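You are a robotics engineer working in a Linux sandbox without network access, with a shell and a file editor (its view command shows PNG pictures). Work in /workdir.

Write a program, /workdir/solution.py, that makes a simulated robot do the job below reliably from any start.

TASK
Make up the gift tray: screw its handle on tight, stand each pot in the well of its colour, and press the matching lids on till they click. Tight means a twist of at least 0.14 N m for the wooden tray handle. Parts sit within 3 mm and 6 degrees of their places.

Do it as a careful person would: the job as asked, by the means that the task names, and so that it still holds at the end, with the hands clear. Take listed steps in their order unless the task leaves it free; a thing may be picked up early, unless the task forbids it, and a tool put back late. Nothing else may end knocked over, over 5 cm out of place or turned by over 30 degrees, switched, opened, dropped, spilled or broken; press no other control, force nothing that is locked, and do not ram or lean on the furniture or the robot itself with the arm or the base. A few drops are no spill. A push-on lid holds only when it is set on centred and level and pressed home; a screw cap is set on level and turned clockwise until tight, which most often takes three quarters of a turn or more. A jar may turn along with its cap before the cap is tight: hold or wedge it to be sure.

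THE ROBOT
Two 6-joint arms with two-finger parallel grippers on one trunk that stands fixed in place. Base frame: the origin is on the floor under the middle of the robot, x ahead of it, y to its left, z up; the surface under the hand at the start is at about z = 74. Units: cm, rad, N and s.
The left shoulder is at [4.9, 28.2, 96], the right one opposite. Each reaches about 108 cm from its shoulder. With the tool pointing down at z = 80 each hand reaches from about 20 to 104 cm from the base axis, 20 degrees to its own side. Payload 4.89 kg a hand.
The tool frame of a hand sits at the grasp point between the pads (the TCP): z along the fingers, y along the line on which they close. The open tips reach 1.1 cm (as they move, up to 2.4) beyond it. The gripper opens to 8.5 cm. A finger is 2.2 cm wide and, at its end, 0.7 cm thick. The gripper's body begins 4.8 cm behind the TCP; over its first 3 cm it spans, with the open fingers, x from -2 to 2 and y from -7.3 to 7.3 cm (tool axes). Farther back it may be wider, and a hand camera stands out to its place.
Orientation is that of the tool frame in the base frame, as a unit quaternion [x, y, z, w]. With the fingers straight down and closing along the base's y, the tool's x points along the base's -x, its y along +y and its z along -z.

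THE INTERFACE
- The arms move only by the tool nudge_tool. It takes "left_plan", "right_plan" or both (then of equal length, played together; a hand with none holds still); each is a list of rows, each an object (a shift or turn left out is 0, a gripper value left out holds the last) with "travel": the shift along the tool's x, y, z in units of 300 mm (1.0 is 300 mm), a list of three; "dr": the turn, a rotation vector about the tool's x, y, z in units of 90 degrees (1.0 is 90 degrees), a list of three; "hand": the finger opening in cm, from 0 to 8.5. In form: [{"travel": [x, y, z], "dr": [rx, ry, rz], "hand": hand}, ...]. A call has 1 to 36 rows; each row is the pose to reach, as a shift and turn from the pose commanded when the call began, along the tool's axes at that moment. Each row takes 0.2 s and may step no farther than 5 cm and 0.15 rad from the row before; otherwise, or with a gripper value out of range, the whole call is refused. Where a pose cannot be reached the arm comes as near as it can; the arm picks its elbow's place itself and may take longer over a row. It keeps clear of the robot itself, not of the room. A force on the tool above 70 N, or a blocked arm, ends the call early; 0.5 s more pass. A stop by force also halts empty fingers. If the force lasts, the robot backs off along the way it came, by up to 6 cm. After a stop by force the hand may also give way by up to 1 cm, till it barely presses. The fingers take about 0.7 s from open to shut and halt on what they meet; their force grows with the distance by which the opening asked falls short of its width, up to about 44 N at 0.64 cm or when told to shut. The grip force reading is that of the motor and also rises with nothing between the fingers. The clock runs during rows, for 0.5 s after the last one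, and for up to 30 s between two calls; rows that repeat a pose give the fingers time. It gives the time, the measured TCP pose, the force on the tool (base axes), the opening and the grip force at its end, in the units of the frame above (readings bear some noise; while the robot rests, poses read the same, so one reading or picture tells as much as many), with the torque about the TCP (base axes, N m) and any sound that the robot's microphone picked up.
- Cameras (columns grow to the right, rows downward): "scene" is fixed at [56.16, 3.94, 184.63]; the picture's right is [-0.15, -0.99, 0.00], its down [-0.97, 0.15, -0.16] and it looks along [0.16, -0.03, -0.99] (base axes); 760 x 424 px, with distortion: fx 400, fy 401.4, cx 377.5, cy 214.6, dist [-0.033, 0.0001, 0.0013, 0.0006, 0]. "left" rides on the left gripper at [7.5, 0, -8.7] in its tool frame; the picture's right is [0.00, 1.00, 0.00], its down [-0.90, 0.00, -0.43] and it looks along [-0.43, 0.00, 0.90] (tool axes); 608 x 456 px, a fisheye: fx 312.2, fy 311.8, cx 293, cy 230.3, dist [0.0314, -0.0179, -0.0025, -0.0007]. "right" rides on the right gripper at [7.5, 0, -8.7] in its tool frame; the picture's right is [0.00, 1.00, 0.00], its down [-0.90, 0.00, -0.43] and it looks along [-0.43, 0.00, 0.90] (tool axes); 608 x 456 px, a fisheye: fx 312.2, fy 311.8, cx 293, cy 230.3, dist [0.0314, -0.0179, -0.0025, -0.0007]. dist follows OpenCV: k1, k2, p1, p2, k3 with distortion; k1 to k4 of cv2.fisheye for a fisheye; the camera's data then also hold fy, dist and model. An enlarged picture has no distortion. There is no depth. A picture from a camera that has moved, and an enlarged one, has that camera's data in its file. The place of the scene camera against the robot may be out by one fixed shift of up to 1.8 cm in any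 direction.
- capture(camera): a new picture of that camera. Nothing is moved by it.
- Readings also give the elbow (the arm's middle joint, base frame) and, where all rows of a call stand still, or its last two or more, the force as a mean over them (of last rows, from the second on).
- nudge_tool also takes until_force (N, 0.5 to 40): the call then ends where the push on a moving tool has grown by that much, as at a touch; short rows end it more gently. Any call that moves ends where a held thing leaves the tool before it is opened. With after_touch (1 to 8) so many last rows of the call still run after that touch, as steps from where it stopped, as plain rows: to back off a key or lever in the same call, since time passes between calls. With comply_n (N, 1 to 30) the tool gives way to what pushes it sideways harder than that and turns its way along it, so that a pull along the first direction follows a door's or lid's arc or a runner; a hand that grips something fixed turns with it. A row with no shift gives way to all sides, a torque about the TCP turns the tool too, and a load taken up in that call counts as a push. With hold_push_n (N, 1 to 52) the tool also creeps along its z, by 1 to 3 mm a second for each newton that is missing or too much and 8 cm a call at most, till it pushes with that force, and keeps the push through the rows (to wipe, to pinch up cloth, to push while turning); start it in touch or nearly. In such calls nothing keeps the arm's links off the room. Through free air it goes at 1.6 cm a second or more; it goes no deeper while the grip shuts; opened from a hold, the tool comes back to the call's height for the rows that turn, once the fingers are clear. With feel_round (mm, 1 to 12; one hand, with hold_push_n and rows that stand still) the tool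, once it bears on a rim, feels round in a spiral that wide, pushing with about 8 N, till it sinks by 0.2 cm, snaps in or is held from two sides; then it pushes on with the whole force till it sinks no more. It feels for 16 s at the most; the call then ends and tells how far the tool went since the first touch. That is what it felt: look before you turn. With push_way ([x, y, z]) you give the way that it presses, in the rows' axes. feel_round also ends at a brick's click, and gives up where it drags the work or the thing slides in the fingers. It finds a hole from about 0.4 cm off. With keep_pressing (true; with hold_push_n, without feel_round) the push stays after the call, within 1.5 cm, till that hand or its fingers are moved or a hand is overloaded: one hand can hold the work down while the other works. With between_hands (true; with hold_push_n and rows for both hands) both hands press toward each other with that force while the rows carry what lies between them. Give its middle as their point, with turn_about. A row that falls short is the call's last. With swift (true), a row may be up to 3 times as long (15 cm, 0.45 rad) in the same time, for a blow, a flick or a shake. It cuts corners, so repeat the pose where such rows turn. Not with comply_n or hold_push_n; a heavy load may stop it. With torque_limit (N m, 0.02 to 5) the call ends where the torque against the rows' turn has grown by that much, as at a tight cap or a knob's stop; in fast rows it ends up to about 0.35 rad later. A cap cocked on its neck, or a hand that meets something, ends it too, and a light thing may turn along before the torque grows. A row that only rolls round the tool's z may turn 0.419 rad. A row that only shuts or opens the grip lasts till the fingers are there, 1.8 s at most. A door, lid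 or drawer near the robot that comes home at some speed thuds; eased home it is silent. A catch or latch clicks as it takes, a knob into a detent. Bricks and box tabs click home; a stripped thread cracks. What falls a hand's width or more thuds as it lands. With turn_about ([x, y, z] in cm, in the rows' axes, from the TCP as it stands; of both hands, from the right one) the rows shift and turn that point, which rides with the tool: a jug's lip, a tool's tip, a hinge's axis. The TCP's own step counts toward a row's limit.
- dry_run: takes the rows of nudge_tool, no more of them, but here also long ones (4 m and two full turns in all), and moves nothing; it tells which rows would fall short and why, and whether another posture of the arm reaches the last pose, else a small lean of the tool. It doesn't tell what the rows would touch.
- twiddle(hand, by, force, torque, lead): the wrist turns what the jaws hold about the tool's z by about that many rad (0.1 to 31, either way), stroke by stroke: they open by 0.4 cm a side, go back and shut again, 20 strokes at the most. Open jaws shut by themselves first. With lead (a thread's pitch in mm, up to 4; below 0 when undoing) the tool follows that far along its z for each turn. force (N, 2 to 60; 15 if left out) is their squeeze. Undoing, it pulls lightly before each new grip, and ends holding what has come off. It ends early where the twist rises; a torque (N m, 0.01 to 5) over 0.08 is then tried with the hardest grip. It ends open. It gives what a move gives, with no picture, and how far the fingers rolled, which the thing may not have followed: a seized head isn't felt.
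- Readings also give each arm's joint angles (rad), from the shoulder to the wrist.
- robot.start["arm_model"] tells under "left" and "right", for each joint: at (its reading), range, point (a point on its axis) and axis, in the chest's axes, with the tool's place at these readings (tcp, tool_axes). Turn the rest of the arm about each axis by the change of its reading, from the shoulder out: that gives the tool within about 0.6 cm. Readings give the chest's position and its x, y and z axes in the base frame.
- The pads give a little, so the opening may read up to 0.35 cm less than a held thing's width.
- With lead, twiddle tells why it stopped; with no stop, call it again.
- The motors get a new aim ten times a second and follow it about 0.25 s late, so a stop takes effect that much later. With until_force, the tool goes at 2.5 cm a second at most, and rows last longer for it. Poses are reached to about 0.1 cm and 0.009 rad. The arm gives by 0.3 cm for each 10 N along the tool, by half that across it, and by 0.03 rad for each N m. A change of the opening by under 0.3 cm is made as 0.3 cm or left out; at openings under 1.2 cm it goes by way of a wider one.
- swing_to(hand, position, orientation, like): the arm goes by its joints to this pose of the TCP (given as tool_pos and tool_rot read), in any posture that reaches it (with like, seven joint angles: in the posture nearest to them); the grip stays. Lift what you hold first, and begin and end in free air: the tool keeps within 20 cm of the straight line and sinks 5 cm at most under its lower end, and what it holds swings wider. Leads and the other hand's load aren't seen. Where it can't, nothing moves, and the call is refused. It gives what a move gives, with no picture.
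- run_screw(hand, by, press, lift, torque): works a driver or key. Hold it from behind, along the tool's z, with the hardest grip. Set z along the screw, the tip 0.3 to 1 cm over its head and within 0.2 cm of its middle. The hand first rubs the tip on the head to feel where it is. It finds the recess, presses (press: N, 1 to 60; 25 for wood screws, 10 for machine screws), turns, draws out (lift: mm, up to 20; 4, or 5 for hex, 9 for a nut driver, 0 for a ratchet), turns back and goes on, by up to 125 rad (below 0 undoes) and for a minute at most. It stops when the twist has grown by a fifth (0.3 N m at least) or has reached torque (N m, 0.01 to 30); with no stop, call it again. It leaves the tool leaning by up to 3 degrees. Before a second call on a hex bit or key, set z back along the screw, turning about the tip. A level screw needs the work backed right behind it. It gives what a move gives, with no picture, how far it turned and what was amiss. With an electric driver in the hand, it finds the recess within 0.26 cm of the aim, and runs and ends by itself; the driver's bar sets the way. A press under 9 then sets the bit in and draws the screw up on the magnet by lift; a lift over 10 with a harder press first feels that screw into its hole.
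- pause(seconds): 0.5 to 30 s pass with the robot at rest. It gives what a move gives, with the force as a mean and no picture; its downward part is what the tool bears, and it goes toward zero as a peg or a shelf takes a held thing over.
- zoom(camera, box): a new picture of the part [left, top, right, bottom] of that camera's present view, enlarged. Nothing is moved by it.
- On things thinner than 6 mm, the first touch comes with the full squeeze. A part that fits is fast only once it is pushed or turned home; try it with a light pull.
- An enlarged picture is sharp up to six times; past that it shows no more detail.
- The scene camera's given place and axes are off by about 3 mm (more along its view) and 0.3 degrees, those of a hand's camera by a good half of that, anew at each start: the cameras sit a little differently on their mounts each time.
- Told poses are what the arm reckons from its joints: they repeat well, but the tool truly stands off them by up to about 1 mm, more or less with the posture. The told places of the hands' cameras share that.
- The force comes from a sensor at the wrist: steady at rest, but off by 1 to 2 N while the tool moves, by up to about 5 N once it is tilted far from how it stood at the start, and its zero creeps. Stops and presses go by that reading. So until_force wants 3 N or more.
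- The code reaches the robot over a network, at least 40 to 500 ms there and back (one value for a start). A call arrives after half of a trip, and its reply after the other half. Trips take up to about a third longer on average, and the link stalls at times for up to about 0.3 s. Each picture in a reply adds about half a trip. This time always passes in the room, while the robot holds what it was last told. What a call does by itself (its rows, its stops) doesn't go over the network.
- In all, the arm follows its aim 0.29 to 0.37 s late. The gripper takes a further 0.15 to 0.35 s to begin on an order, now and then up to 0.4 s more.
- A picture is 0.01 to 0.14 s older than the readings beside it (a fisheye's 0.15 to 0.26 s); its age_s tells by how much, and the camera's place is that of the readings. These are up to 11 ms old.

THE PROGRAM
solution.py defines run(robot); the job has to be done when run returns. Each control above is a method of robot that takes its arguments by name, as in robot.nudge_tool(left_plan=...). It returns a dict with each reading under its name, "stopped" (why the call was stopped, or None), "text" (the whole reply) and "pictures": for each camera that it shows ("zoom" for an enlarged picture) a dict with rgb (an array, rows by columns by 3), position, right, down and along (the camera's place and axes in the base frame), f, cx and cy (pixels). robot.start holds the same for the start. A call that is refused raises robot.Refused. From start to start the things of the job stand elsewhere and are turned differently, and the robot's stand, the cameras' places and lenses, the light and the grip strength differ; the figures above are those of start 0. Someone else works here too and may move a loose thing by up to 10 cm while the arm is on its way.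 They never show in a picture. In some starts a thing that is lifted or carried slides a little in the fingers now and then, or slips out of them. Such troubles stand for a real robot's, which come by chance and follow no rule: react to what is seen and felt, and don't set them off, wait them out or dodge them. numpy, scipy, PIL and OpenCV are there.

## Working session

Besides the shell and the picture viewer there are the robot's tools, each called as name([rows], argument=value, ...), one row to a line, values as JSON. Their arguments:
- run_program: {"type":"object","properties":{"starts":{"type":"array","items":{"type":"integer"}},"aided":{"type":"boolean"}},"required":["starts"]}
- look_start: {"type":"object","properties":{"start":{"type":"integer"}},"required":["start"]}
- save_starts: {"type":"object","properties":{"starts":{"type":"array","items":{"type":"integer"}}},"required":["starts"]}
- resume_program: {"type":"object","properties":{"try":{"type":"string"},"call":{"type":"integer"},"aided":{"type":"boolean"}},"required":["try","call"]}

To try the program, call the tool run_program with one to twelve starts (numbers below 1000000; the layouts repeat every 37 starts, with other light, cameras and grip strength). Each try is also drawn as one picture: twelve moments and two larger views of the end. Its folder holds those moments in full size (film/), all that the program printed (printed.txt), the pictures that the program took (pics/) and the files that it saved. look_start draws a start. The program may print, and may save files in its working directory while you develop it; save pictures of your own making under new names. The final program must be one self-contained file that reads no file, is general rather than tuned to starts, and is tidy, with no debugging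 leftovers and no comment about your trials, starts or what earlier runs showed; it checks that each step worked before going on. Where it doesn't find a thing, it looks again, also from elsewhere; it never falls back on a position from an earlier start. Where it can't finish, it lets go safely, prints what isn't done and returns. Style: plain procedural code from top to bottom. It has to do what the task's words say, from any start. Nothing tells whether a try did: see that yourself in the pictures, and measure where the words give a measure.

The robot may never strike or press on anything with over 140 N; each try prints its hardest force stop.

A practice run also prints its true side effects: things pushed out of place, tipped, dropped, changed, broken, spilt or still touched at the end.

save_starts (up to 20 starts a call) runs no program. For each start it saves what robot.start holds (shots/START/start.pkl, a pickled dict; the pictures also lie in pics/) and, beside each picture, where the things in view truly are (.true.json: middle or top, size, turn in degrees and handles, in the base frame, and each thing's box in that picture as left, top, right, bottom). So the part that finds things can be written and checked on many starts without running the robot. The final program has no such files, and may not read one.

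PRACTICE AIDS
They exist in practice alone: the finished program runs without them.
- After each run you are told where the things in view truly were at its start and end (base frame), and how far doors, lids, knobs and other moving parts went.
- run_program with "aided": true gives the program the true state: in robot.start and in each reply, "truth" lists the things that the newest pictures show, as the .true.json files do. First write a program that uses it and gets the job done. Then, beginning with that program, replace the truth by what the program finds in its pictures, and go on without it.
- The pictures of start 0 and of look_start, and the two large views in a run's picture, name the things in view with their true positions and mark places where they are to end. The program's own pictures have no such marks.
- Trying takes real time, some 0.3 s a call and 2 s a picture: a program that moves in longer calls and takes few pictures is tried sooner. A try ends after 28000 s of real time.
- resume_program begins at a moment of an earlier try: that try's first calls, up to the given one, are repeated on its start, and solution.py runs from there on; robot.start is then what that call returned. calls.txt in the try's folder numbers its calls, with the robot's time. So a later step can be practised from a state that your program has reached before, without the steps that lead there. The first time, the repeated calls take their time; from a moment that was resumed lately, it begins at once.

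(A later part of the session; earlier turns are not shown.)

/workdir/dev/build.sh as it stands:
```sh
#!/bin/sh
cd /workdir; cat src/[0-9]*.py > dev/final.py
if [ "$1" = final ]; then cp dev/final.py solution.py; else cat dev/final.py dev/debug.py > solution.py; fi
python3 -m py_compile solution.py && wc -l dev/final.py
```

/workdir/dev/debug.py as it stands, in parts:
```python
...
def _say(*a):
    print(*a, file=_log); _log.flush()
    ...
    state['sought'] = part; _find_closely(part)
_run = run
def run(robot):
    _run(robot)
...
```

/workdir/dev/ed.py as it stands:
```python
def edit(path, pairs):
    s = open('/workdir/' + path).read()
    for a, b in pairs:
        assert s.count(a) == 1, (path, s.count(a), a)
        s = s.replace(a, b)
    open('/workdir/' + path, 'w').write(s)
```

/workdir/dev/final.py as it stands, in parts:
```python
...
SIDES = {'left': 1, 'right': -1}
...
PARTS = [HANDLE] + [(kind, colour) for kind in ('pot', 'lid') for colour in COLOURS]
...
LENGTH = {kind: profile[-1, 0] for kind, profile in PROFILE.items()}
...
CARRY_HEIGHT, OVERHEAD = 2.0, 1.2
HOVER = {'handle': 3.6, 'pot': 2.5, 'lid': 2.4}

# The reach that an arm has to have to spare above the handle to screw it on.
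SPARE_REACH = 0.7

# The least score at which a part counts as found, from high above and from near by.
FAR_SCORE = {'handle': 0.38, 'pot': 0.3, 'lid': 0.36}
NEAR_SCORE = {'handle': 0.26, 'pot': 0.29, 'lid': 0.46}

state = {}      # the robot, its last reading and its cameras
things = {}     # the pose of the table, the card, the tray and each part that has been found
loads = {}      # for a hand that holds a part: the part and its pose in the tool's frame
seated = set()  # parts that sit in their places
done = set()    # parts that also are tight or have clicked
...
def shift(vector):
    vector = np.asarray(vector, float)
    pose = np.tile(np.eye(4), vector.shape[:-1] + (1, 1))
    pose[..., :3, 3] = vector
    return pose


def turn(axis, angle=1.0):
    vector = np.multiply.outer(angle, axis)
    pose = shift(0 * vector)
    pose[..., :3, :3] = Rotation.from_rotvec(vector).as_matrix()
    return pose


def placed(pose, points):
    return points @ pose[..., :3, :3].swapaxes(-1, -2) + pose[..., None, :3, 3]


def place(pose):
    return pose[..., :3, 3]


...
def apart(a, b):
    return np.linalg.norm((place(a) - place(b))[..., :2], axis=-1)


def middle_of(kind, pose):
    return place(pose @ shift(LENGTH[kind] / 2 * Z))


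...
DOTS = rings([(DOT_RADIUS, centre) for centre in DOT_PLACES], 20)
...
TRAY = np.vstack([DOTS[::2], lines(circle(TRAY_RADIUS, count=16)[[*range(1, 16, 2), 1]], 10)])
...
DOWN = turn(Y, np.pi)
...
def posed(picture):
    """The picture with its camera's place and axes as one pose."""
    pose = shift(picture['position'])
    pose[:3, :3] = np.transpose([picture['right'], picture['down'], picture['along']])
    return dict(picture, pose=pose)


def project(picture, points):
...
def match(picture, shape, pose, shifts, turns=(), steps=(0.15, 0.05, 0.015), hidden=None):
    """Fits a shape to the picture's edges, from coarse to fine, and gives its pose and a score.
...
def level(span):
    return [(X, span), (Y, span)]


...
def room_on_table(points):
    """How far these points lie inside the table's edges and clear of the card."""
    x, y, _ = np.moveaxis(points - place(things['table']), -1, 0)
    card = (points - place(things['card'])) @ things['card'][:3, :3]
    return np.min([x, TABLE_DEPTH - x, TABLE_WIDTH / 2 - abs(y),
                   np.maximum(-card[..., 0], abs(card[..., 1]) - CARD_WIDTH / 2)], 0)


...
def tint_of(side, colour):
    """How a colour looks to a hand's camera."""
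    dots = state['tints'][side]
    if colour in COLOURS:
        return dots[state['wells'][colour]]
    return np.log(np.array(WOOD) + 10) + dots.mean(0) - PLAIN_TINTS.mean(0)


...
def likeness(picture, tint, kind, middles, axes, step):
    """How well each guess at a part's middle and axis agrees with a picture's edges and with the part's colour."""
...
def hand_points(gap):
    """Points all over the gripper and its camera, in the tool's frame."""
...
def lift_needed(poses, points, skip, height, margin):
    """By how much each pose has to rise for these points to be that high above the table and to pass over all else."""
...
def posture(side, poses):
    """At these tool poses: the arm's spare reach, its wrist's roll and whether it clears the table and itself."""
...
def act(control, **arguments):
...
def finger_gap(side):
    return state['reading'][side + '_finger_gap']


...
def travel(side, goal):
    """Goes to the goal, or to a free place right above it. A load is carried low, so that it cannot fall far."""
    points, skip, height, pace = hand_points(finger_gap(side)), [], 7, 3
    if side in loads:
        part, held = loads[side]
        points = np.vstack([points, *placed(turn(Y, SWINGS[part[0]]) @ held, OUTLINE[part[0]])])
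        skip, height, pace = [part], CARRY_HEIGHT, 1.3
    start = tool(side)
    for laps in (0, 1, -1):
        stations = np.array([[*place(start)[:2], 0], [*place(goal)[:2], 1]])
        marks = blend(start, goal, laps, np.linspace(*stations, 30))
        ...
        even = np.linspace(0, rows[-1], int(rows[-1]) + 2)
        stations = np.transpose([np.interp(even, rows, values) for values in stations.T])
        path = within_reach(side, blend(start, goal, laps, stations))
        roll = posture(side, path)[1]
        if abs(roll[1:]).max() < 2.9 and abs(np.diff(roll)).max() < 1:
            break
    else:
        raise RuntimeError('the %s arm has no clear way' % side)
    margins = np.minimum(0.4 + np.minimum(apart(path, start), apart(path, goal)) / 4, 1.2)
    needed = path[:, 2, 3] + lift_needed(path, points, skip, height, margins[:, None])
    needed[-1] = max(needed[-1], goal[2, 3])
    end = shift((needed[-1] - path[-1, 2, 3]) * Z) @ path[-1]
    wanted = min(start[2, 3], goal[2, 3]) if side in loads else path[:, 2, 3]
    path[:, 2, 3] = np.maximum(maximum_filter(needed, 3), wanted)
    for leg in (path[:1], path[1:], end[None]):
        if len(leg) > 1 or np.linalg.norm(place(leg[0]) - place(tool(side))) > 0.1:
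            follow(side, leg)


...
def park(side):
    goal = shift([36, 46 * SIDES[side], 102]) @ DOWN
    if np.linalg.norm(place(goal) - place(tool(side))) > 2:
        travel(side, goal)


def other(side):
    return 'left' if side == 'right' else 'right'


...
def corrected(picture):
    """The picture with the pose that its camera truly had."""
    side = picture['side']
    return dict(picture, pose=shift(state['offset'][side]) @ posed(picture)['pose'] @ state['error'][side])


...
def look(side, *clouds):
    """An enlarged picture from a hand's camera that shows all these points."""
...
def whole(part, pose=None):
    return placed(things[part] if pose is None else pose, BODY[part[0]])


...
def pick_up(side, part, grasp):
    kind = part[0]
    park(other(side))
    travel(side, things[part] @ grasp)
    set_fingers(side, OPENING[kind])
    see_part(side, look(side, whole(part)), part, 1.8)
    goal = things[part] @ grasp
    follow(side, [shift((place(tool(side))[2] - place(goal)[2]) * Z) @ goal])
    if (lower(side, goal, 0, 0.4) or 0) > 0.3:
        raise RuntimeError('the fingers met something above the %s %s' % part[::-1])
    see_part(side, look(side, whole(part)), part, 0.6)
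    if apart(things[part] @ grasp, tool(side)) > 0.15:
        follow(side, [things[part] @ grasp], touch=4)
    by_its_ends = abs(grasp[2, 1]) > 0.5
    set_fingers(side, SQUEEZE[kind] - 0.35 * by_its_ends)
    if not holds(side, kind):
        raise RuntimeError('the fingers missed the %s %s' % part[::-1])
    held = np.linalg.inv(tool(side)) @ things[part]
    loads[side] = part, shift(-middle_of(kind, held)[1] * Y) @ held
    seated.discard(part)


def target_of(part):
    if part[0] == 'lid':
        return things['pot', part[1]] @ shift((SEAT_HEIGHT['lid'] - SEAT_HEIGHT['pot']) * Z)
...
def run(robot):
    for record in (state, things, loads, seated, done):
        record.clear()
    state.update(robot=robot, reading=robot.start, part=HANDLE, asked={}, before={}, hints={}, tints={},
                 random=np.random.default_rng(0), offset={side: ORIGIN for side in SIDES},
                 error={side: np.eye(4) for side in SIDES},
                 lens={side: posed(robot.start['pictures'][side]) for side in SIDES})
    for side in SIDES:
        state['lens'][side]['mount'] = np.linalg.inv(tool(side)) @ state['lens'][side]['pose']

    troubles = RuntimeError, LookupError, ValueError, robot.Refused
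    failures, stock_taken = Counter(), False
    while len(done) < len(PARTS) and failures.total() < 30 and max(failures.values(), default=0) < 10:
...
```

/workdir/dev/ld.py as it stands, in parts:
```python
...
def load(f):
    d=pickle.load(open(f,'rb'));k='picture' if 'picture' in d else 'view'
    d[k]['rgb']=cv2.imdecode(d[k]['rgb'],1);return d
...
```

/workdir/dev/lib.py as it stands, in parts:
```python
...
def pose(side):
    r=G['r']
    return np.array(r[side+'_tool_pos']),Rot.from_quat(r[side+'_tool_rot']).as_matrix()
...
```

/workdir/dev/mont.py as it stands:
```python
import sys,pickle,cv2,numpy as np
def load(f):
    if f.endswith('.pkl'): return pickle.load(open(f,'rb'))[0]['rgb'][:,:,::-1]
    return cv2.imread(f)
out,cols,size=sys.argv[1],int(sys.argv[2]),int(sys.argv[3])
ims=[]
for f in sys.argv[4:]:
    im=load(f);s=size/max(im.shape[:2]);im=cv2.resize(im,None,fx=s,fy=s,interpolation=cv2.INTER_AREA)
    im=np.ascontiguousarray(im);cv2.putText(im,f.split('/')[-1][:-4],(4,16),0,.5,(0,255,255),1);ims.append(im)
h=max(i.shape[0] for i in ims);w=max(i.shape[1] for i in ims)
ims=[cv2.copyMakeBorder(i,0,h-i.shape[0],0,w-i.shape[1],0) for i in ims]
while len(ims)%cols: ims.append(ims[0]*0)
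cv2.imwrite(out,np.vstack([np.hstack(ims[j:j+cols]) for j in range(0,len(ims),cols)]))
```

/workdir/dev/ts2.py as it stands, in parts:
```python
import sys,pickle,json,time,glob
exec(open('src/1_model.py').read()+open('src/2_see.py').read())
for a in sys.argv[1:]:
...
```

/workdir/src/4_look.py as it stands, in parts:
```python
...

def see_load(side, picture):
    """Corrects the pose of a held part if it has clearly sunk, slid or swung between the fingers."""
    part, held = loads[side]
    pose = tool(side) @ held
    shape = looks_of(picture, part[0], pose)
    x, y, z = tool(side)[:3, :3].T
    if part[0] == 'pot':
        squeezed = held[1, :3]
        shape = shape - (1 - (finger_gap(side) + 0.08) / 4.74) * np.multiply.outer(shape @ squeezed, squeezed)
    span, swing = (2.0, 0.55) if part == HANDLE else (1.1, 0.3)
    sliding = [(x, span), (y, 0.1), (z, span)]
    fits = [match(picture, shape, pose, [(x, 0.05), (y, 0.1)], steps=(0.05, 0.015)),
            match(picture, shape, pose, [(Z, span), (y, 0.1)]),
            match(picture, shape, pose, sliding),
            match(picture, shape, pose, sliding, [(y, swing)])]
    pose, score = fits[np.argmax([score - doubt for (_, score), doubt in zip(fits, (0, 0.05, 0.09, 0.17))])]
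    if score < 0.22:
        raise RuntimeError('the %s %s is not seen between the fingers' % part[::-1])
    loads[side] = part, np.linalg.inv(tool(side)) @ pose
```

```bash
cd /workdir; ls shots shots/0 shots/0/pics; python dev/mont.py tmp_a.jpg 2 900 runs/043_start205/a_scene.png runs/043_start205/b_left.png runs/043_start205/c_left.png runs/043_start205/d_zoom.png; cat dev/sum.py; cat runs/043_start205/solution.py | tail -30
```

```text
shots:
0
1
10
11
12
13
14
15
16
17
18
19
2
3
4
5
6
7
8
9

shots/0:
pics
start.pkl

shots/0/pics:
000_left.json
000_left.png
000_left.true.json
000_right.json
000_right.png
000_right.true.json
000_scene.json
000_scene.png
000_scene.true.json
import sys,re,glob
for run in sys.argv[1:]:
  for R in sorted(glob.glob(f'/workdir/runs/{run}*')):
    L=open(R+'/log.txt').read().splitlines();out=[];cur=''
    for l in L:
        if 'SHORT' in l: out.append('[short %s]'%l.split()[0])
        if l.startswith('FIT_PART'): m=re.findall(r"'(\w+)'",l);out.append(' | '+m[0][0].upper()+m[1][:3])
        elif l.startswith('  plan'): m=l.split();out.append(':'+m[5][0]+(m[-1] if 'tilt' in l else ''))
        elif l.startswith('PLAN_RELAY'): out.append(' RELAY')
        elif 'set_down/lower' in l: out.append('.')
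        elif 'home/press' in l: out.append('!' if 'snap' in l else ',')
        elif 'snap' in l: out.append('[snap %s]'%l.split()[0])
        elif 'thud' in l: out.append('[thud %s]'%l.split()[0])
        elif l.startswith('TROUBLE'): out.append(' {'+l.split()[1]+' '+l[l.index('(')+2:-2][:90]+'}')
        elif l.startswith('VIEW') and 'missing []' not in l: out.append(' <'+l[5:][:60]+'>')
        elif re.search(r'g/screw_tight (left|right)',l): out.append(' tw'+l.split(' gap ')[1].split()[2])
        elif l.startswith('END'): out.append(' '+' '.join(l.split()[:4]))
    print(R.split('/')[-1],''.join(out))
import numpy as np, cv2
from scipy.spatial.transform import Rotation as R
def run(robot):
    r = robot.start
    p = robot.capture(camera='scene')['pictures']['scene']; cv2.imwrite('a_scene.png', p['rgb'][:, :, ::-1]); print(p['position'])
    p = robot.capture(camera='left')['pictures']['left']; cv2.imwrite('b_left.png', p['rgb'][:, :, ::-1])
    Q0 = R.from_quat(r['left_tool_rot']); p0 = np.array(r['left_tool_pos'])
    Q1 = R.from_euler('z', -0.6) * R.from_euler('y', np.pi - 0.6); p1 = np.array([40, 44, 106])
    v = (Q0.inv() * Q1).as_rotvec(); t = Q0.inv().apply(p1 - p0)
    r = robot.nudge_tool(left_plan=[{'travel': (t * s / 30).tolist(), 'dr': (v * s / (np.pi / 2)).tolist()} for s in np.linspace(0.1, 1, 10)])
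    print(r['left_tool_pos'], r['left_elbow'], r['left_joint angles'], list(r['pictures']))
    p = robot.capture(camera='left')['pictures']['left']; cv2.imwrite('c_left.png', p['rgb'][:, :, ::-1])
    p = robot.zoom(camera='left', box=[170, 120, 420, 330])['pictures']['zoom']; cv2.imwrite('d_zoom.png', p['rgb'][:, :, ::-1])
```

View /workdir/tmp_a.jpg

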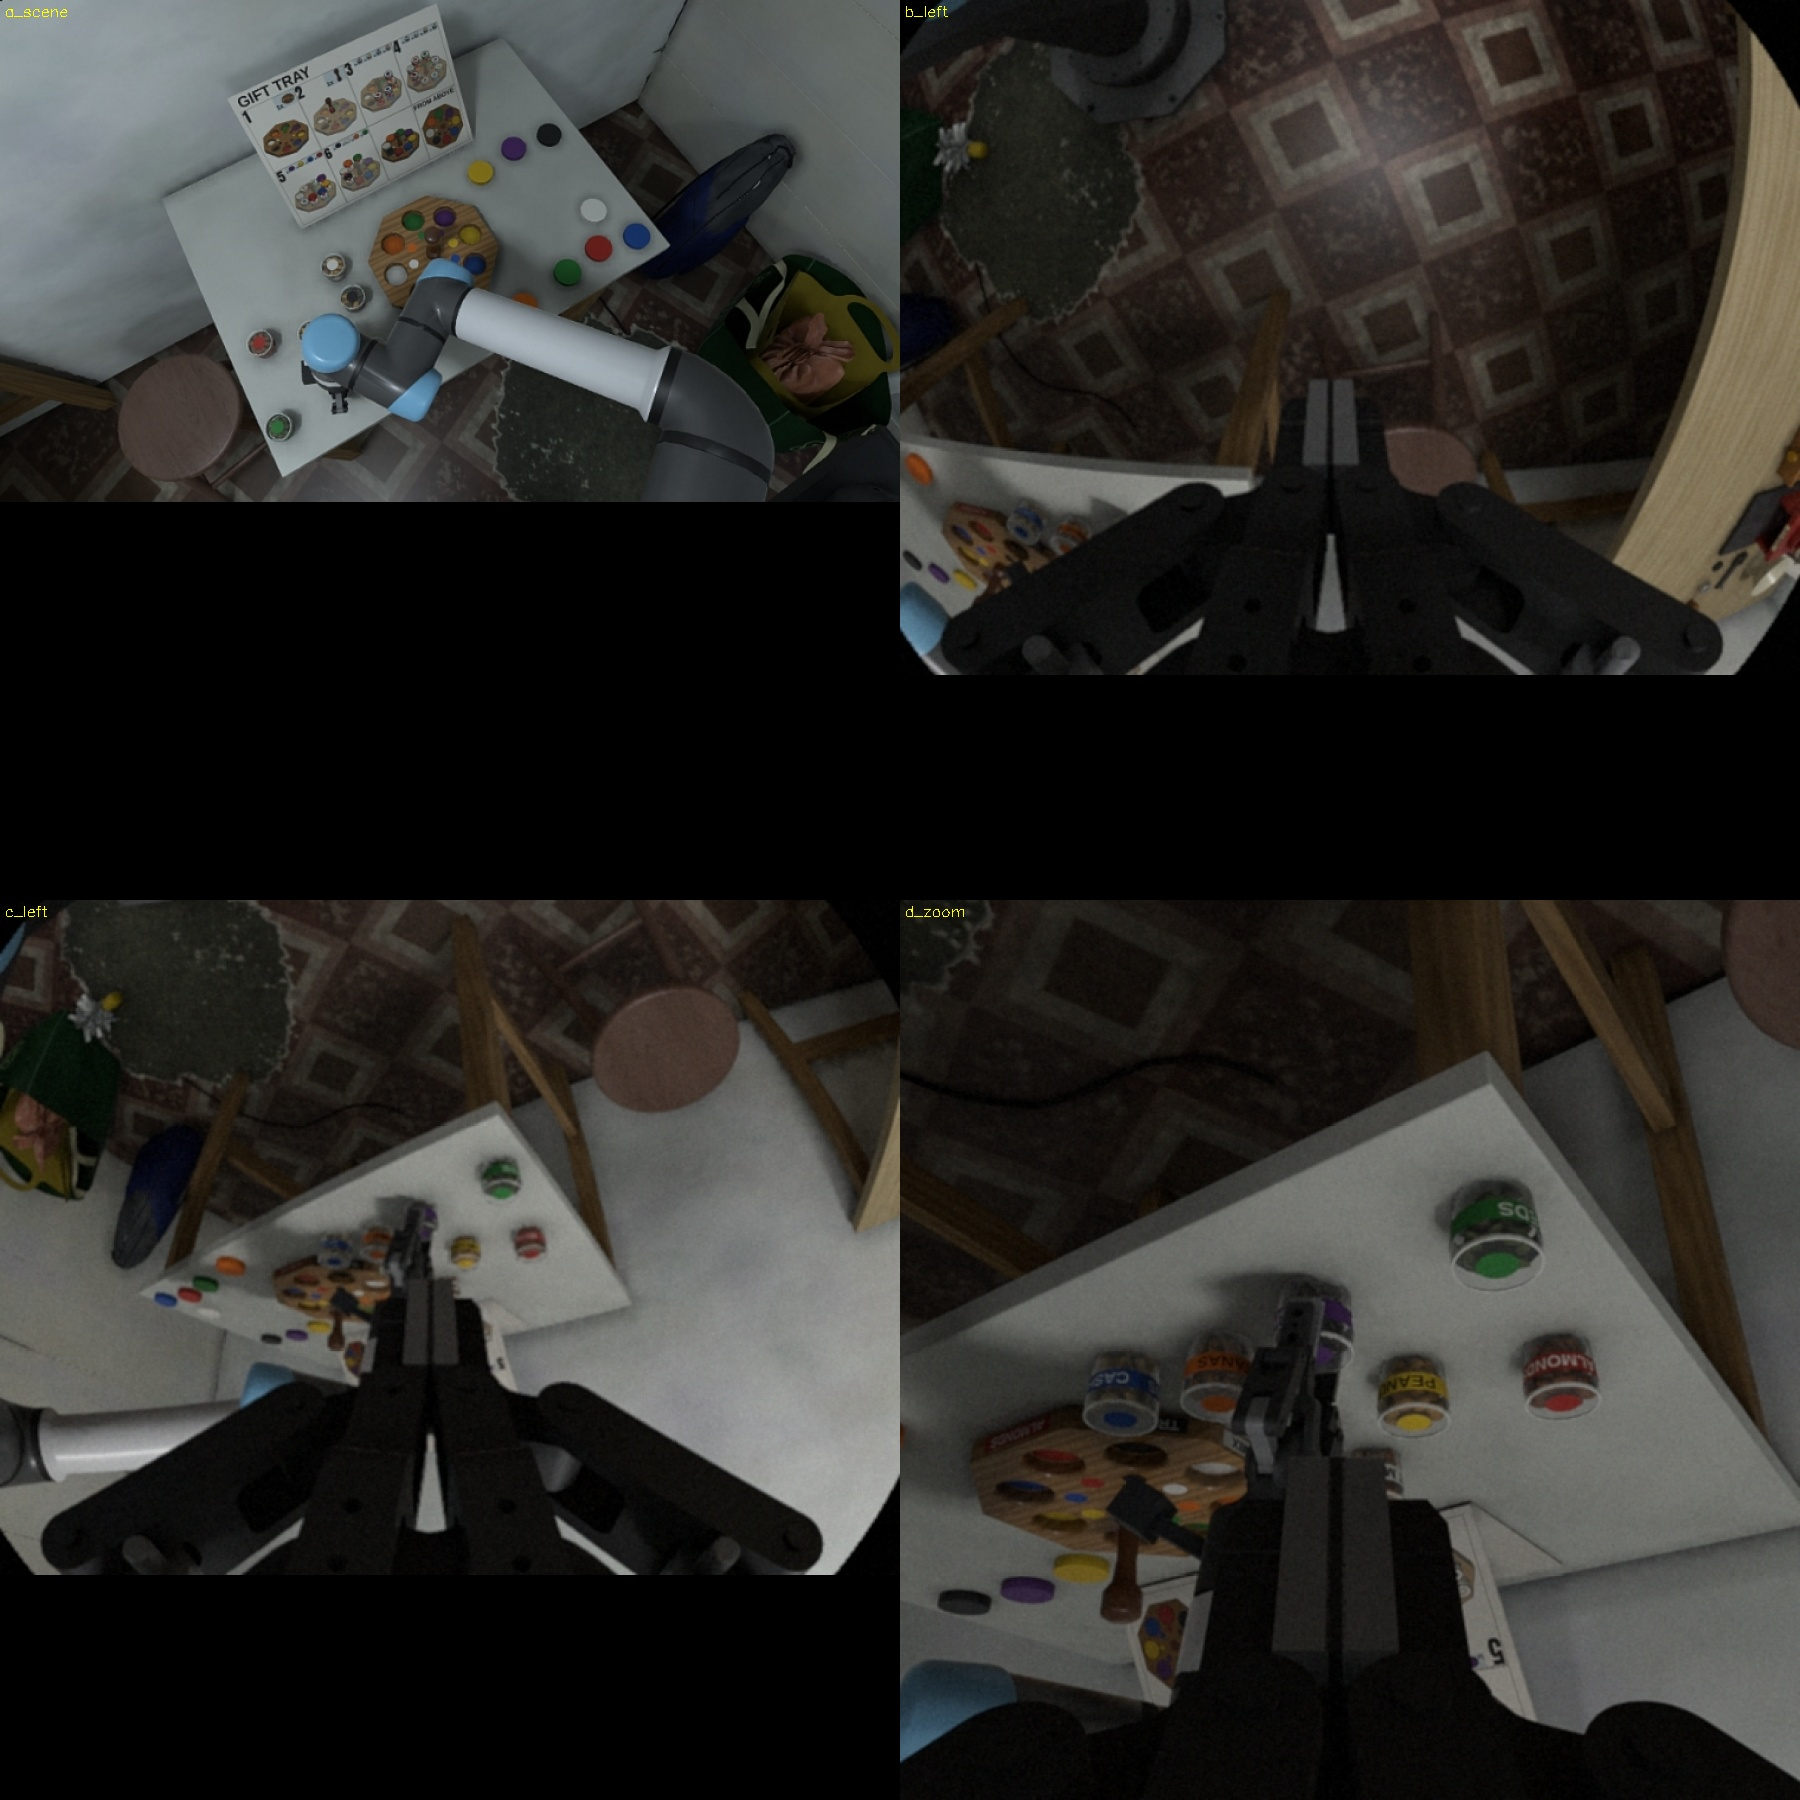

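```bash
cd /workdir; cp -r src old/src_v8; python - <<'E'
import sys; sys.path.insert(0,'dev')
from ed import edit
edit('src/3_move.py',[("""    goal = shift([36, 46 * SIDES[side], 102]) @ DOWN
""","""    \"\"\"Takes a hand out of the way, to where its camera has the table in view.\"\"\"
    goal = shift([40, 44 * SIDES[side], 112]) @ turn(Z, -0.6 * SIDES[side]) @ turn(Y, -0.65) @ DOWN
""")])
E
cat > dev/collect.py <<'E'

# ======== data collection
_way_round = way_round
def way_round(side, goal, laps, points):
    st = _way_round(side, goal, laps, points)
    pots = [p for p in PARTS if p[0] == 'pot' and p in things and p not in seated and p != loads[side][0]]
    if pots:
        pics = {}
        pics['idle'] = look(other(side), *[whole(p) for p in pots])
        pics['own'] = corrected(dict(act('capture', camera=side)['pictures'][side], side=side))
        lens = posed(state['robot'].start['pictures']['scene'])
        px = project(lens, np.vstack([whole(p).reshape(-1, 3) for p in pots] + [placed(things['tray'], DOTS).reshape(-1, 3)]))
        size = np.array(lens['rgb'].shape[1::-1]); low = np.clip(px.min(0) - 20, 0, size - 100); high = np.clip(px.max(0) + 20, low + 100, size)
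        pics['scene'] = posed(act('zoom', camera='scene', box=[int(v) for v in (*low, *high)])['pictures']['zoom'])
        _pk.dump(dict(pics={k: dict(p, rgb=cv2.imencode('.png', p['rgb'])[1]) for k, p in pics.items()}, things=dict(things), seated=set(seated), pots=pots, side=side,
                      part=loads[side][0], stations=st, state={k: state[k] for k in ('wells', 'tints')}), open('w%04d.pk' % _n[0], 'wb'))
    return st
_fit_part2 = fit_part
def fit_part(part):
    if part[0] == 'lid':
        done.update(PARTS); return
    _fit_part2(part)
E
sh dev/build.sh; cat dev/collect.py >> solution.py; python - <<'E'
import sys; sys.path.insert(0,'dev')
from final import *
for s in SIDES:
    g=shift([40, 44 * SIDES[s], 112]) @ turn(Z, -0.6 * SIDES[s]) @ turn(Y, -0.65) @ DOWN
    print(g[:3,2],posture(s,g),posture(s,shift([36,46*SIDES[s],102])@DOWN))
E
```

```text
1394 dev/final.py
[ 0.49948189 -0.34171395 -0.7960838 ] (np.float64(44.60423638821994), np.float64(1.6389650499704649), np.True_) (np.float64(46.97635619018731), np.float64(0.5912131649398025), np.True_)
[ 0.49948189  0.34171395 -0.7960838 ] (np.float64(44.60423638821994), np.float64(1.6389650499704649), np.True_) (np.float64(46.97635619018731), np.float64(0.5912131649398025), np.True_)
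```

run_program(starts=[205,1,2,3,4,5])

```text
start 205: the program ran to its end; ended at 704 s after 275 calls; force stops 0; side effects: none; picture: runs/044_start205/film.png
truly, at the start (base frame, cm): wooden gift tray middle [85.5, -6.5, 75.7], turned -90.0 degrees; red band pot middle [85.7, 30.1, 76.1], turned -105.0 degrees; blue band pot middle [68.0, -0.2, 76.1], turned -72.0 degrees; yellow band pot middle [82.7, 21.1, 76.1], turned -85.0 degrees; purple band pot middle [72.1, 20.6, 76.1], turned 101.0 degrees; green band pot middle [70.4, 33.3, 76.1], turned 7.0 degrees; orange band pot middle [73.6, 12.2, 76.1], turned 14.0 degrees; white band pot middle [92.6, 11.7, 76.1], turned -179.0 degrees; black band pot middle [84.9, 11.3, 76.1], turned 107.0 degrees; red pot lid middle [69.8, -36.4, 74.6], turned -178.0 degrees; blue pot lid middle [68.1, -44.8, 74.6], turned 168.0 degrees; yellow pot lid middle [97.0, -25.0, 74.6], turned 113.0 degrees; purple pot lid middle [98.5, -34.5, 74.6], turned -165.0 degrees; green pot lid middle [68.8, -28.0, 74.6], turned 172.0 degrees; orange pot lid middle [67.3, -16.5, 74.6], turned 157.0 degrees; white pot lid middle [77.2, -40.5, 74.6], turned -93.0 degrees
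truly, at the end (base frame, cm): wooden gift tray middle [85.5, -6.8, 75.7], turned -91.0 degrees; red band pot middle [77.0, -6.8, 76.8], turned -57.0 degrees; blue band pot middle [79.5, -12.7, 76.8], turned -24.0 degrees; yellow band pot middle [85.3, -15.3, 76.8], turned -98.0 degrees; purple band pot middle [91.5, -12.8, 76.8], turned 29.0 degrees; green band pot middle [93.9, -7.0, 76.8], turned 30.0 degrees; orange band pot middle [91.6, -0.9, 76.8], turned -63.0 degrees; white band pot middle [85.7, 1.6, 76.8], turned -103.0 degrees; black band pot middle [79.6, -0.8, 76.8], turned 54.0 degrees; red pot lid middle [69.8, -36.4, 74.6], turned -178.0 degrees; blue pot lid middle [68.1, -44.8, 74.6], turned 168.0 degrees; yellow pot lid middle [97.0, -25.0, 74.6], turned 113.0 degrees; purple pot lid middle [98.5, -34.5, 74.6], turned -165.0 degrees; green pot lid middle [68.8, -28.0, 74.6], turned 172.0 degrees; orange pot lid middle [67.3, -16.5, 74.6], turned 157.0 degrees; white pot lid middle [77.2, -40.5, 74.6], turned -93.0 degrees
The gift tray is made up.

start 1: the program ran to its end; ended at 649 s after 276 calls; force stops 0; side effects: none; picture: runs/044_start1/film.png
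truly, at the start (base frame, cm): wooden gift tray middle [82.4, 4.1, 75.7], turned -89.0 degrees; red band pot middle [98.2, 37.1, 76.1], turned 71.0 degrees; blue band pot middle [76.9, 35.2, 76.1], turned -43.0 degrees; yellow band pot middle [76.5, 43.5, 76.1], turned -104.0 degrees; purple band pot middle [63.3, 39.9, 76.1], turned -178.0 degrees; green band pot middle [72.3, 25.4, 76.1], turned 0.0 degrees; orange band pot middle [84.0, 23.8, 76.1], turned -159.0 degrees; white band pot middle [58.4, 19.8, 76.1], turned -126.0 degrees; black band pot middle [62.9, 9.3, 76.1], turned -146.0 degrees; red pot lid middle [62.7, 0.0, 74.6], turned -116.0 degrees; blue pot lid middle [71.6, -13.3, 74.6], turned 164.0 degrees; yellow pot lid middle [99.3, -29.9, 74.6], turned -171.0 degrees; purple pot lid middle [66.4, -24.9, 74.6], turned 122.0 degrees; green pot lid middle [59.6, -14.1, 74.6], turned 137.0 degrees; orange pot lid middle [82.0, -24.6, 74.6], turned 171.0 degrees; white pot lid middle [68.7, -35.4, 74.6], turned 171.0 degrees
truly, at the end (base frame, cm): wooden gift tray middle [82.5, 3.8, 75.7], turned -89.0 degrees; red band pot middle [74.1, 3.6, 76.8], turned 25.0 degrees; blue band pot middle [76.6, -2.3, 76.8], turned -113.0 degrees; yellow band pot middle [82.7, -4.7, 76.8], turned -106.0 degrees; purple band pot middle [88.5, -2.0, 76.8], turned -116.0 degrees; green band pot middle [90.9, 4.0, 76.8], turned 70.0 degrees; orange band pot middle [88.2, 9.9, 76.8], turned -57.0 degrees; white band pot middle [82.3, 12.2, 76.8], turned -177.0 degrees; black band pot middle [76.4, 9.7, 76.8], turned 171.0 degrees; red pot lid middle [62.7, 0.0, 74.6], turned -116.0 degrees; blue pot lid middle [71.6, -13.3, 74.6], turned 164.0 degrees; yellow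 pot lid middle [99.3, -29.9, 74.6], turned -171.0 degrees; purple pot lid middle [66.4, -24.9, 74.6], turned 122.0 degrees; green pot lid middle [59.6, -14.1, 74.6], turned 137.0 degrees; orange pot lid middle [82.0, -24.6, 74.6], turned 171.0 degrees; white pot lid middle [68.7, -35.4, 74.6], turned 171.0 degrees
The gift tray is made up.

start 2: the program ran to its end; ended at 671 s after 279 calls; force stops 0; side effects: none; picture: runs/044_start2/film.png
truly, at the start (base frame, cm): wooden gift tray middle [83.0, -1.1, 75.7], turned -89.0 degrees; red band pot middle [65.2, 27.1, 76.1], turned -129.0 degrees; blue band pot middle [61.5, 16.6, 76.1], turned 111.0 degrees; yellow band pot middle [88.1, 21.5, 76.1], turned -101.0 degrees; purple band pot middle [65.1, 4.5, 76.1], turned 73.0 degrees; green band pot middle [68.3, 38.7, 76.1], turned 80.0 degrees; orange band pot middle [69.9, 18.5, 76.1], turned -1.0 degrees; white band pot middle [77.8, 19.7, 76.1], turned 117.0 degrees; black band pot middle [76.4, 32.6, 76.1], turned 82.0 degrees; red pot lid middle [67.1, -21.8, 74.6], turned -152.0 degrees; blue pot lid middle [91.0, -19.7, 74.6], turned -29.0 degrees; yellow pot lid middle [80.3, -19.8, 74.6], turned -148.0 degrees; purple pot lid middle [81.8, -31.6, 74.6], turned 32.0 degrees; green pot lid middle [65.6, -9.7, 74.6], turned -103.0 degrees; orange pot lid middle [97.4, -30.2, 74.6], turned 31.0 degrees; white pot lid middle [73.2, -36.4, 74.6], turned 10.0 degrees
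truly, at the end (base frame, cm): wooden gift tray middle [83.1, -1.4, 75.7], turned -90.0 degrees; red band pot middle [74.6, -1.3, 76.8], turned -81.0 degrees; blue band pot middle [77.1, -7.3, 76.8], turned 67.0 degrees; yellow band pot middle [83.1, -9.9, 76.8], turned -141.0 degrees; purple band pot middle [89.0, -7.3, 76.8], turned -46.0 degrees; green band pot middle [91.5, -1.4, 76.8], turned 136.0 degrees; orange band pot middle [89.0, 4.6, 76.8], turned -45.0 degrees; white band pot middle [83.1, 7.0, 76.8], turned -179.0 degrees; black band pot middle [77.2, 4.6, 76.8], turned 11.0 degrees; red pot lid middle [67.1, -21.8, 74.6], turned -152.0 degrees; blue pot lid middle [91.0, -19.7, 74.6], turned -29.0 degrees; yellow pot lid middle [80.3, -19.8, 74.6], turned -148.0 degrees; purple pot lid middle [81.8, -31.6, 74.6], turned 32.0 degrees; green pot lid middle [65.6, -9.7, 74.6], turned -103.0 degrees; orange pot lid middle [97.4, -30.2, 74.6], turned 31.0 degrees; white pot lid middle [73.2, -36.4, 74.6], turned 10.0 degrees
The gift tray is made up.

start 3: the program ran to its end; ended at 682 s after 286 calls; force stops 0; side effects: none; picture: runs/044_start3/film.png
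truly, at the start (base frame, cm): wooden gift tray middle [79.1, -12.8, 75.7], turned 84.0 degrees; red band pot middle [94.7, 11.8, 76.1], turned -155.0 degrees; blue band pot middle [61.1, 5.9, 76.1], turned 124.0 degrees; yellow band pot middle [92.3, 23.8, 76.1], turned -86.0 degrees; purple band pot middle [69.3, 28.6, 76.1], turned -125.0 degrees; green band pot middle [78.9, 24.2, 76.1], turned 57.0 degrees; orange band pot middle [64.1, 17.4, 76.1], turned -157.0 degrees; white band pot middle [84.0, 16.4, 76.1], turned 76.0 degrees; black band pot middle [74.9, 5.8, 76.1], turned -16.0 degrees; red pot lid middle [65.5, -39.6, 74.6], turned -178.0 degrees; blue pot lid middle [103.2, -44.9, 74.6], turned 140.0 degrees; yellow pot lid middle [73.3, -35.2, 74.6], turned -106.0 degrees; purple pot lid middle [82.4, -30.8, 74.6], turned 179.0 degrees; green pot lid middle [62.7, -31.6, 74.6], turned -86.0 degrees; orange pot lid middle [78.2, -51.0, 74.6], turned -86.0 degrees; white pot lid middle [66.0, -47.5, 74.6], turned 163.0 degrees
truly, at the end (base frame, cm): wooden gift tray middle [79.1, -12.9, 75.7], turned 84.0 degrees; red band pot middle [87.3, -13.7, 76.8], turned -153.0 degrees; blue band pot middle [85.6, -7.6, 76.8], turned -2.0 degrees; yellow band pot middle [80.0, -4.5, 76.8], turned -151.0 degrees; purple band pot middle [73.8, -6.3, 76.8], turned -164.0 degrees; green band pot middle [70.7, -11.9, 76.8], turned 88.0 degrees; orange band pot middle [72.5, -18.1, 76.8], turned 136.0 degrees; white band pot middle [78.0, -21.2, 76.8], turned 60.0 degrees; black band pot middle [84.4, -19.5, 76.8], turned -49.0 degrees; red pot lid middle [65.5, -39.6, 74.6], turned -178.0 degrees; blue pot lid middle [103.2, -44.9, 74.6], turned 140.0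 degrees; yellow pot lid middle [73.3, -35.2, 74.6], turned -106.0 degrees; purple pot lid middle [82.4, -30.8, 74.6], turned 179.0 degrees; green pot lid middle [62.7, -31.6, 74.6], turned -86.0 degrees; orange pot lid middle [78.2, -51.0, 74.6], turned -86.0 degrees; white pot lid middle [66.0, -47.5, 74.6], turned 163.0 degrees
The gift tray is made up.

start 4: the program ran to its end; ended at 614 s after 273 calls; force stops 0; side effects: none; picture: runs/044_start4/film.png
truly, at the start (base frame, cm): wooden gift tray middle [84.2, 1.6, 75.7], turned -90.0 degrees; red band pot middle [66.1, 28.8, 76.1], turned -150.0 degrees; blue band pot middle [67.1, 16.5, 76.1], turned 128.0 degrees; yellow band pot middle [92.6, 21.1, 76.1], turned -52.0 degrees; purple band pot middle [74.2, 36.1, 76.1], turned 18.0 degrees; green band pot middle [83.7, 19.7, 76.1], turned -117.0 degrees; orange band pot middle [102.6, 26.8, 76.1], turned -66.0 degrees; white band pot middle [93.0, 34.4, 76.1], turned 141.0 degrees; black band pot middle [71.1, -17.3, 76.1], turned 148.0 degrees; red pot lid middle [64.0, -30.7, 74.6], turned 139.0 degrees; blue pot lid middle [92.7, -20.9, 74.6], turned -170.0 degrees; yellow pot lid middle [80.9, -21.7, 74.6], turned 50.0 degrees; purple pot lid middle [85.1, -33.0, 74.6], turned 101.0 degrees; green pot lid middle [63.9, -6.3, 74.6], turned 110.0 degrees; orange pot lid middle [62.3, -17.1, 74.6], turned -105.0 degrees; white pot lid middle [97.7, -37.0, 74.6], turned 86.0 degrees
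truly, at the end (base frame, cm): wooden gift tray middle [84.3, 1.5, 75.7], turned -89.0 degrees; red band pot middle [75.8, 1.5, 76.8], turned 143.0 degrees; blue band pot middle [78.4, -4.5, 76.8], turned 97.0 degrees; yellow band pot middle [84.3, -6.9, 76.8], turned -35.0 degrees; purple band pot middle [90.3, -4.3, 76.8], turned 87.0 degrees; green band pot middle [92.7, 1.6, 76.8], turned -100.0 degrees; orange band pot middle [90.1, 7.6, 76.8], turned -126.0 degrees; white band pot middle [84.2, 9.9, 76.8], turned 78.0 degrees; black band pot middle [78.2, 7.5, 76.8], turned 108.0 degrees; red pot lid middle [64.0, -30.7, 74.6], turned 139.0 degrees; blue pot lid middle [92.7, -20.9, 74.6], turned -170.0 degrees; yellow pot lid middle [80.9, -21.7, 74.6], turned 50.0 degrees; purple pot lid middle [85.1, -33.0, 74.6], turned 101.0 degrees; green pot lid middle [63.9, -6.3, 74.6], turned 110.0 degrees; orange pot lid middle [62.3, -17.1, 74.6], turned -105.0 degrees; white pot lid middle [97.7, -37.0, 74.6], turned 86.0 degrees
The gift tray is made up.

start 5: the program ran to its end; ended at 665 s after 280 calls; force stops 0; side effects: none; picture: runs/044_start5/film.png
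truly, at the start (base frame, cm): wooden gift tray middle [80.5, -1.5, 75.7], turned -90.0 degrees; red band pot middle [90.1, 28.7, 76.1], turned 69.0 degrees; blue band pot middle [61.9, 11.4, 76.1], turned 10.0 degrees; yellow band pot middle [73.2, 24.5, 76.1], turned -41.0 degrees; purple band pot middle [67.9, 36.1, 76.1], turned -88.0 degrees; green band pot middle [61.9, 19.9, 76.1], turned 135.0 degrees; orange band pot middle [65.6, 28.3, 76.1], turned -179.0 degrees; white band pot middle [93.5, 19.1, 76.1], turned -158.0 degrees; black band pot middle [80.7, 15.8, 76.1], turned 138.0 degrees; red pot lid middle [65.5, -29.1, 74.6], turned 62.0 degrees; blue pot lid middle [90.9, -28.7, 74.6], turned -134.0 degrees; yellow pot lid middle [82.2, -18.7, 74.6], turned 165.0 degrees; purple pot lid middle [92.3, -19.5, 74.6], turned -144.0 degrees; green pot lid middle [62.5, -8.9, 74.6], turned -133.0 degrees; orange pot lid middle [76.9, -33.3, 74.6], turned -172.0 degrees; white pot lid middle [61.7, -38.7, 74.6], turned 102.0 degrees
truly, at the end (base frame, cm): wooden gift tray middle [80.6, -1.9, 75.7], turned -91.0 degrees; red band pot middle [72.2, -1.7, 76.8], turned 116.0 degrees; blue band pot middle [74.4, -7.8, 76.8], turned -103.0 degrees; yellow band pot middle [80.5, -10.4, 76.8], turned 162.0 degrees; purple band pot middle [86.3, -8.0, 76.8], turned -46.0 degrees; green band pot middle [89.0, -2.2, 76.8], turned 73.0 degrees; orange band pot middle [86.6, 3.8, 76.8], turned 116.0 degrees; white band pot middle [80.8, 6.4, 76.8], turned -91.0 degrees; black band pot middle [74.7, 4.2, 76.8], turned 101.0 degrees; red pot lid middle [65.5, -29.1, 74.6], turned 62.0 degrees; blue pot lid middle [90.9, -28.7, 74.6], turned -134.0 degrees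; yellow pot lid middle [82.2, -18.7, 74.6], turned 165.0 degrees; purple pot lid middle [92.3, -19.5, 74.6], turned -144.0 degrees; green pot lid middle [62.5, -8.9, 74.6], turned -133.0 degrees; orange pot lid middle [76.9, -33.3, 74.6], turned -172.0 degrees; white pot lid middle [61.7, -38.7, 74.6], turned 102.0 degrees
The gift tray is made up.
```

```bash
cd /workdir; python dev/sum.py 044; cat > dev/watch.py <<'E'
import sys,glob,pickle,cv2,numpy as np
sys.path.insert(0,'/workdir/dev'); from final import *
from multiprocessing import Pool
def sc(p,tint,pose,span=0.6):
    mid=middle_of('pot',pose)+np.mgrid[-span:span+.01:.15,-span:span+.01:.15,0:1].reshape(3,-1).T
    return likeness(p,tint,'pot',mid,np.tile(pose[:3,2],(len(mid),1)),0.15).max()
def one(f):
    d=pickle.load(open(f,'rb')); things.clear(); things.update(d['things']); state.update(d['state'])
    P={k:dict(p,rgb=cv2.imdecode(p['rgb'],1)) for k,p in d['pics'].items()}
    s=P['scene']; pose,score=match(s,TRAY,things['tray'],level(3),steps=(0.3,0.1))
    s['pose']=shift(place(things['tray'])-place(pose))@s['pose']
    out=[];rng=np.random.default_rng(1)
    for pot in d['pots']:
        near=np.linalg.norm(d['stations'][:,:2]-place(things[pot])[:2],axis=1).min()
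        row=[];fake=[]
        for _ in range(50):
            off=shift(np.append(rng.uniform(-10,10,2),0))@things[pot]
            if apart(off,things[pot])>3 and room_on_table(place(off))>2 and apart(off,things['tray'])>15 and min(apart(off,things[q]) for q in PARTS)>4.8: break
        for k in ('idle','own','scene'):
            tint=tint_of(P[k].get('side','left'),pot[1])
            row.append(sc(P[k],tint,things[pot])); fake.append(sc(P[k],tint,off))
        out.append((pot[1],near,row,fake))
    return f,d['side'],d['part'],score,out
if __name__=='__main__':
    R=Pool(6).map(one,sorted(glob.glob('/workdir/runs/%s*/w*.pk'%sys.argv[1])))
    pickle.dump(R,open('/workdir/tmp/watch.pk','wb'))
    S=np.array([r[2] for x in R for r in x[4]]); F=np.array([r[3] for x in R for r in x[4]])
    print(len(R),'carries',len(S),'pots; tray scores',np.round(np.percentile([x[3] for x in R],[0,10,50]),2))
    print('true pct',np.round(np.percentile(S,[5,10,25,50,75],axis=0),2).T); print('fake pct',np.round(np.percentile(F,[50,90,99,100],axis=0),2).T)
    for thr in (0.15,0.2,0.25):
      for name,c in (('idle',[0]),('scene',[2]),('idle+own',[0,1]),('scene+own',[1,2]),('idle+scene',[0,2]),('all',[0,1,2])):
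        print(thr,name,[ '%.2f'%np.mean([all(max(r[2][i] for i in c)>thr for r in x[4] if r[1]<lim) for x in R]) for lim in (99,15)])
E
OMP_NUM_THREADS=1 python dev/watch.py 044
```

```text
044_start1  | Hwoo:r-55.. tw12.008 tw12.008 tw0.663 tw0.0 | Ppur:l-15. | Pyel:l-0. | Pblu:l-0. | Pred:l-8. | Pbla:l-0. | Pwhi:l-0. | Pora:l-0. | Pgre:l30. END real 703 649.3
044_start2  | Hwoo:r-55. tw12.008 tw12.008 tw1.361 tw0.0 | Ppur:r-8. | Pyel:l22. | Pblu:r-0. | Pred:l-0. | Pbla:l-0. | Pwhi:l-0. | Pora:l-8. | Pgre:l30. END real 714 670.7
044_start205  | Hwoo:r-55. tw12.008 tw12.008 tw1.326 tw0.0 | Ppur:r-8. | Pyel:r30. | Pblu:r-0. | Pred:l-0. | Pbla:l-0. | Pwhi:l-8. | Pora:r-15. | Pgre:r30. END real 764 703.8
044_start3  | Hwoo:r-55.. tw12.008 tw12.008 tw1.065 tw0.0 | Ppur:l-0. | Pyel:l-0. | Pblu:r-0. | Pred:l-22. | Pbla:r-0. | Pwhi:r-22. | Pora:r-0. | Pgre:l-0. END real 672 682.2
044_start4  | Hwoo:r-55. tw12.008 tw12.008 tw0.681 tw0.017 | Ppur:l-15. | Pyel:l-15. | Pblu:l-0. | Pred:l-0. | Pbla:l-0. | Pwhi:l-0. | Pora:l-22. | Pgre:l-15. END real 679 614.0
044_start5  | Hwoo:r-55. tw12.008 tw12.008 tw1.449 tw0.0 | Ppur:l-15. | Pyel:l15. | Pblu:r-0. | Pred:l-0. | Pbla:l-0. | Pwhi:l-8. | Pora:l-0. | Pgre:r-8. END real 708 665.2
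48 carries 216 pots; tray scores [0.18 0.29 0.45]
true pct [[0.1  0.19 0.31 0.41 0.45]
 [0.   0.   0.   0.01 0.09]
 [0.05 0.2  0.35 0.43 0.49]]
fake pct [[0.02 0.07 0.13 0.14]
 [0.   0.04 0.11 0.21]
 [0.01 0.04 0.16 0.23]]
0.15 idle ['0.77', '0.81']
0.15 scene ['0.71', '0.77']
0.15 idle+own ['0.88', '0.90']
0.15 scene+own ['0.75', '0.81']
0.15 idle+scene ['0.96', '0.96']
0.15 all ['0.96', '0.96']
0.2 idle ['0.75', '0.81']
0.2 scene ['0.62', '0.71']
0.2 idle+own ['0.79', '0.88']
0.2 scene+own ['0.71', '0.79']
0.2 idle+scene ['0.92', '0.92']
0.2 all ['0.94', '0.94']
0.25 idle ['0.67', '0.75']
0.25 scene ['0.52', '0.65']
0.25 idle+own ['0.69', '0.79']
0.25 scene+own ['0.62', '0.75']
0.25 idle+scene ['0.88', '0.88']
0.25 all ['0.94', '0.94']
```

```bash
cd /workdir; python - <<'E'
import sys; sys.path.insert(0,'dev')
from ed import edit
edit('src/1_model.py',[("""HOVER = {'handle': 3.6, 'pot': 2.5, 'lid': 2.4}
""","""HOVER = {'handle': 3.6, 'pot': 2.5, 'lid': 2.4}

# How far from where it was last seen a pot may be in the way of a load, if someone has moved it.
STRAY = 17.0
"""),
("""# The least score at which a part counts as found, from high above and from near by.
""","""# The least score at which a part counts as found, from high above and from near by, and as still in its place.
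"""),
("""NEAR_SCORE = {'handle': 0.26, 'pot': 0.29, 'lid': 0.46}
""","""NEAR_SCORE = {'handle': 0.26, 'pot': 0.29, 'lid': 0.46}
STILL_SCORE = 0.16
""")])
edit('src/3_move.py',[("""    margins = np.minimum(0.4 + np.minimum(apart(path, start), apart(path, goal)) / 4, 1.2)
    needed = path[:, 2, 3] + lift_needed(path, points, skip, height, margins[:, None])
""","""    heights = np.full(len(path), height)
    if side in loads and apart(start, goal) > 3:
        for pose in state['unsure']:
            heights[:-1][apart(path[:-1], pose) < STRAY] = LENGTH['pot'] + OVERHEAD
    margins = np.minimum(0.4 + np.minimum(apart(path, start), apart(path, goal)) / 4, 1.2)
    needed = path[:, 2, 3] + lift_needed(path, points, skip, heights[:, None], margins[:, None])
"""),
("hand_points(finger_gap(side)), [], 7, 3","hand_points(finger_gap(side)), [], 7.0, 3")])
edit('src/4_look.py',[("""def see_load(side, picture):""","""def shows_in_place(picture, part):
    kind, colour = part
    middles = middle_of(kind, things[part]) + 0.15 * np.mgrid[-4:5, -4:5, :1].reshape(3, -1).T
    axes = np.tile(things[part][:3, 2], (len(middles), 1))
    return likeness(picture, tint_of(picture['side'], colour), kind, middles, axes, 0.15).max() > STILL_SCORE


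def unsure_pots(side):
    \"\"\"The poses of the loose pots that the other hand's camera no longer shows there. Loads pass high over them.\"\"\"
    pots = [part for part in PARTS if part[0] == 'pot' and part not in seated and part != loads[side][0]]
    if not pots:
        return []
    picture = look(other(side), *map(whole, pots))
    return [things[pot] for pot in pots if not shows_in_place(picture, pot)]


def see_load(side, picture):""")])
edit('src/5_job.py',[("""    seated.discard(part)


def target_of""","""    seated.discard(part)
    state['unsure'] = unsure_pots(side)


def target_of"""),
("""asked={}, before={}, hints={}, tints={},
                 random=np.random.default_rng(0), offset""","""asked={}, before={}, hints={}, tints={},
                 unsure=[], random=np.random.default_rng(0), offset""")])
edit('dev/debug.py',[("""_run = run
""","""_unsure_pots = unsure_pots
def unsure_pots(side):
    r = _unsure_pots(side)
    if r: _say('UNSURE #%d' % _n[0], [p[1] for p in PARTS if any(things[p] is x for x in r)])
    return r
_run = run
""")])
edit('dev/sum.py',[("""        elif l.startswith('PLAN_RELAY')""","""        elif l.startswith('UNSURE'): out.append('?'+'?'.join(c[:3] for c in re.findall(r"'(\\w+)'",l)))
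        elif l.startswith('PLAN_RELAY')""")])
E
sh dev/build.sh; awk 'length>120' dev/final.py; grep -h Trouble runs/03*/printed.txt runs/02*/printed.txt | sed -E 's/(purple|yellow|blue|red|black|white|orange|green) //' | sort | uniq -c | sort -rn; sed -n 100,120p runs/039_start205/calls.txt | cut -c1-170; ls runs/044_start205 | grep snap
```

```text
1419 dev/final.py
     33 Trouble: the lid slipped out of the fingers
     28 Trouble: the pot slipped out of the fingers
      9 Trouble: the pot is not where it was
      8 Trouble: the wooden handle slipped out of the fingers
      5 Trouble: the lid is not where it was
      3 Trouble: the wooden handle is not where it was
      2 Trouble: the pot is nowhere to be seen
      2 Trouble: the place of the lid is not free
      1 Trouble: there is no room to set down the pot
      1 Trouble: the pot is not seen between the fingers
      1 Trouble: the pot does not go down into its place
      1 Trouble: the left arm met something
      1 Trouble: the left arm fell short
100 371.4 s nudge_tool
101 372.7 s nudge_tool
102 375.3 s nudge_tool
103 380.6 s nudge_tool
104 381.7 s nudge_tool
105 387.1 s nudge_tool
106 389.2 s nudge_tool
107 390.9 s nudge_tool
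108 391.2 s zoom
109 393.4 s nudge_tool
110 396.7 s nudge_tool
111 397.0 s zoom
112 399.7 s nudge_tool
113 401.6 s nudge_tool
114 406.9 s nudge_tool
115 412.3 s nudge_tool
116 413.4 s nudge_tool
117 413.7 s zoom
118 416.8 s nudge_tool
119 422.9 s nudge_tool
120 428.1 s nudge_tool
snap0066_handle_wooden.gz
snap0108_pot_purple.gz
snap0131_pot_yellow.gz
snap0153_pot_blue.gz
snap0171_pot_red.gz
snap0192_pot_black.gz
snap0211_pot_white.gz
snap0230_pot_orange.gz
snap0254_pot_green.gz
```

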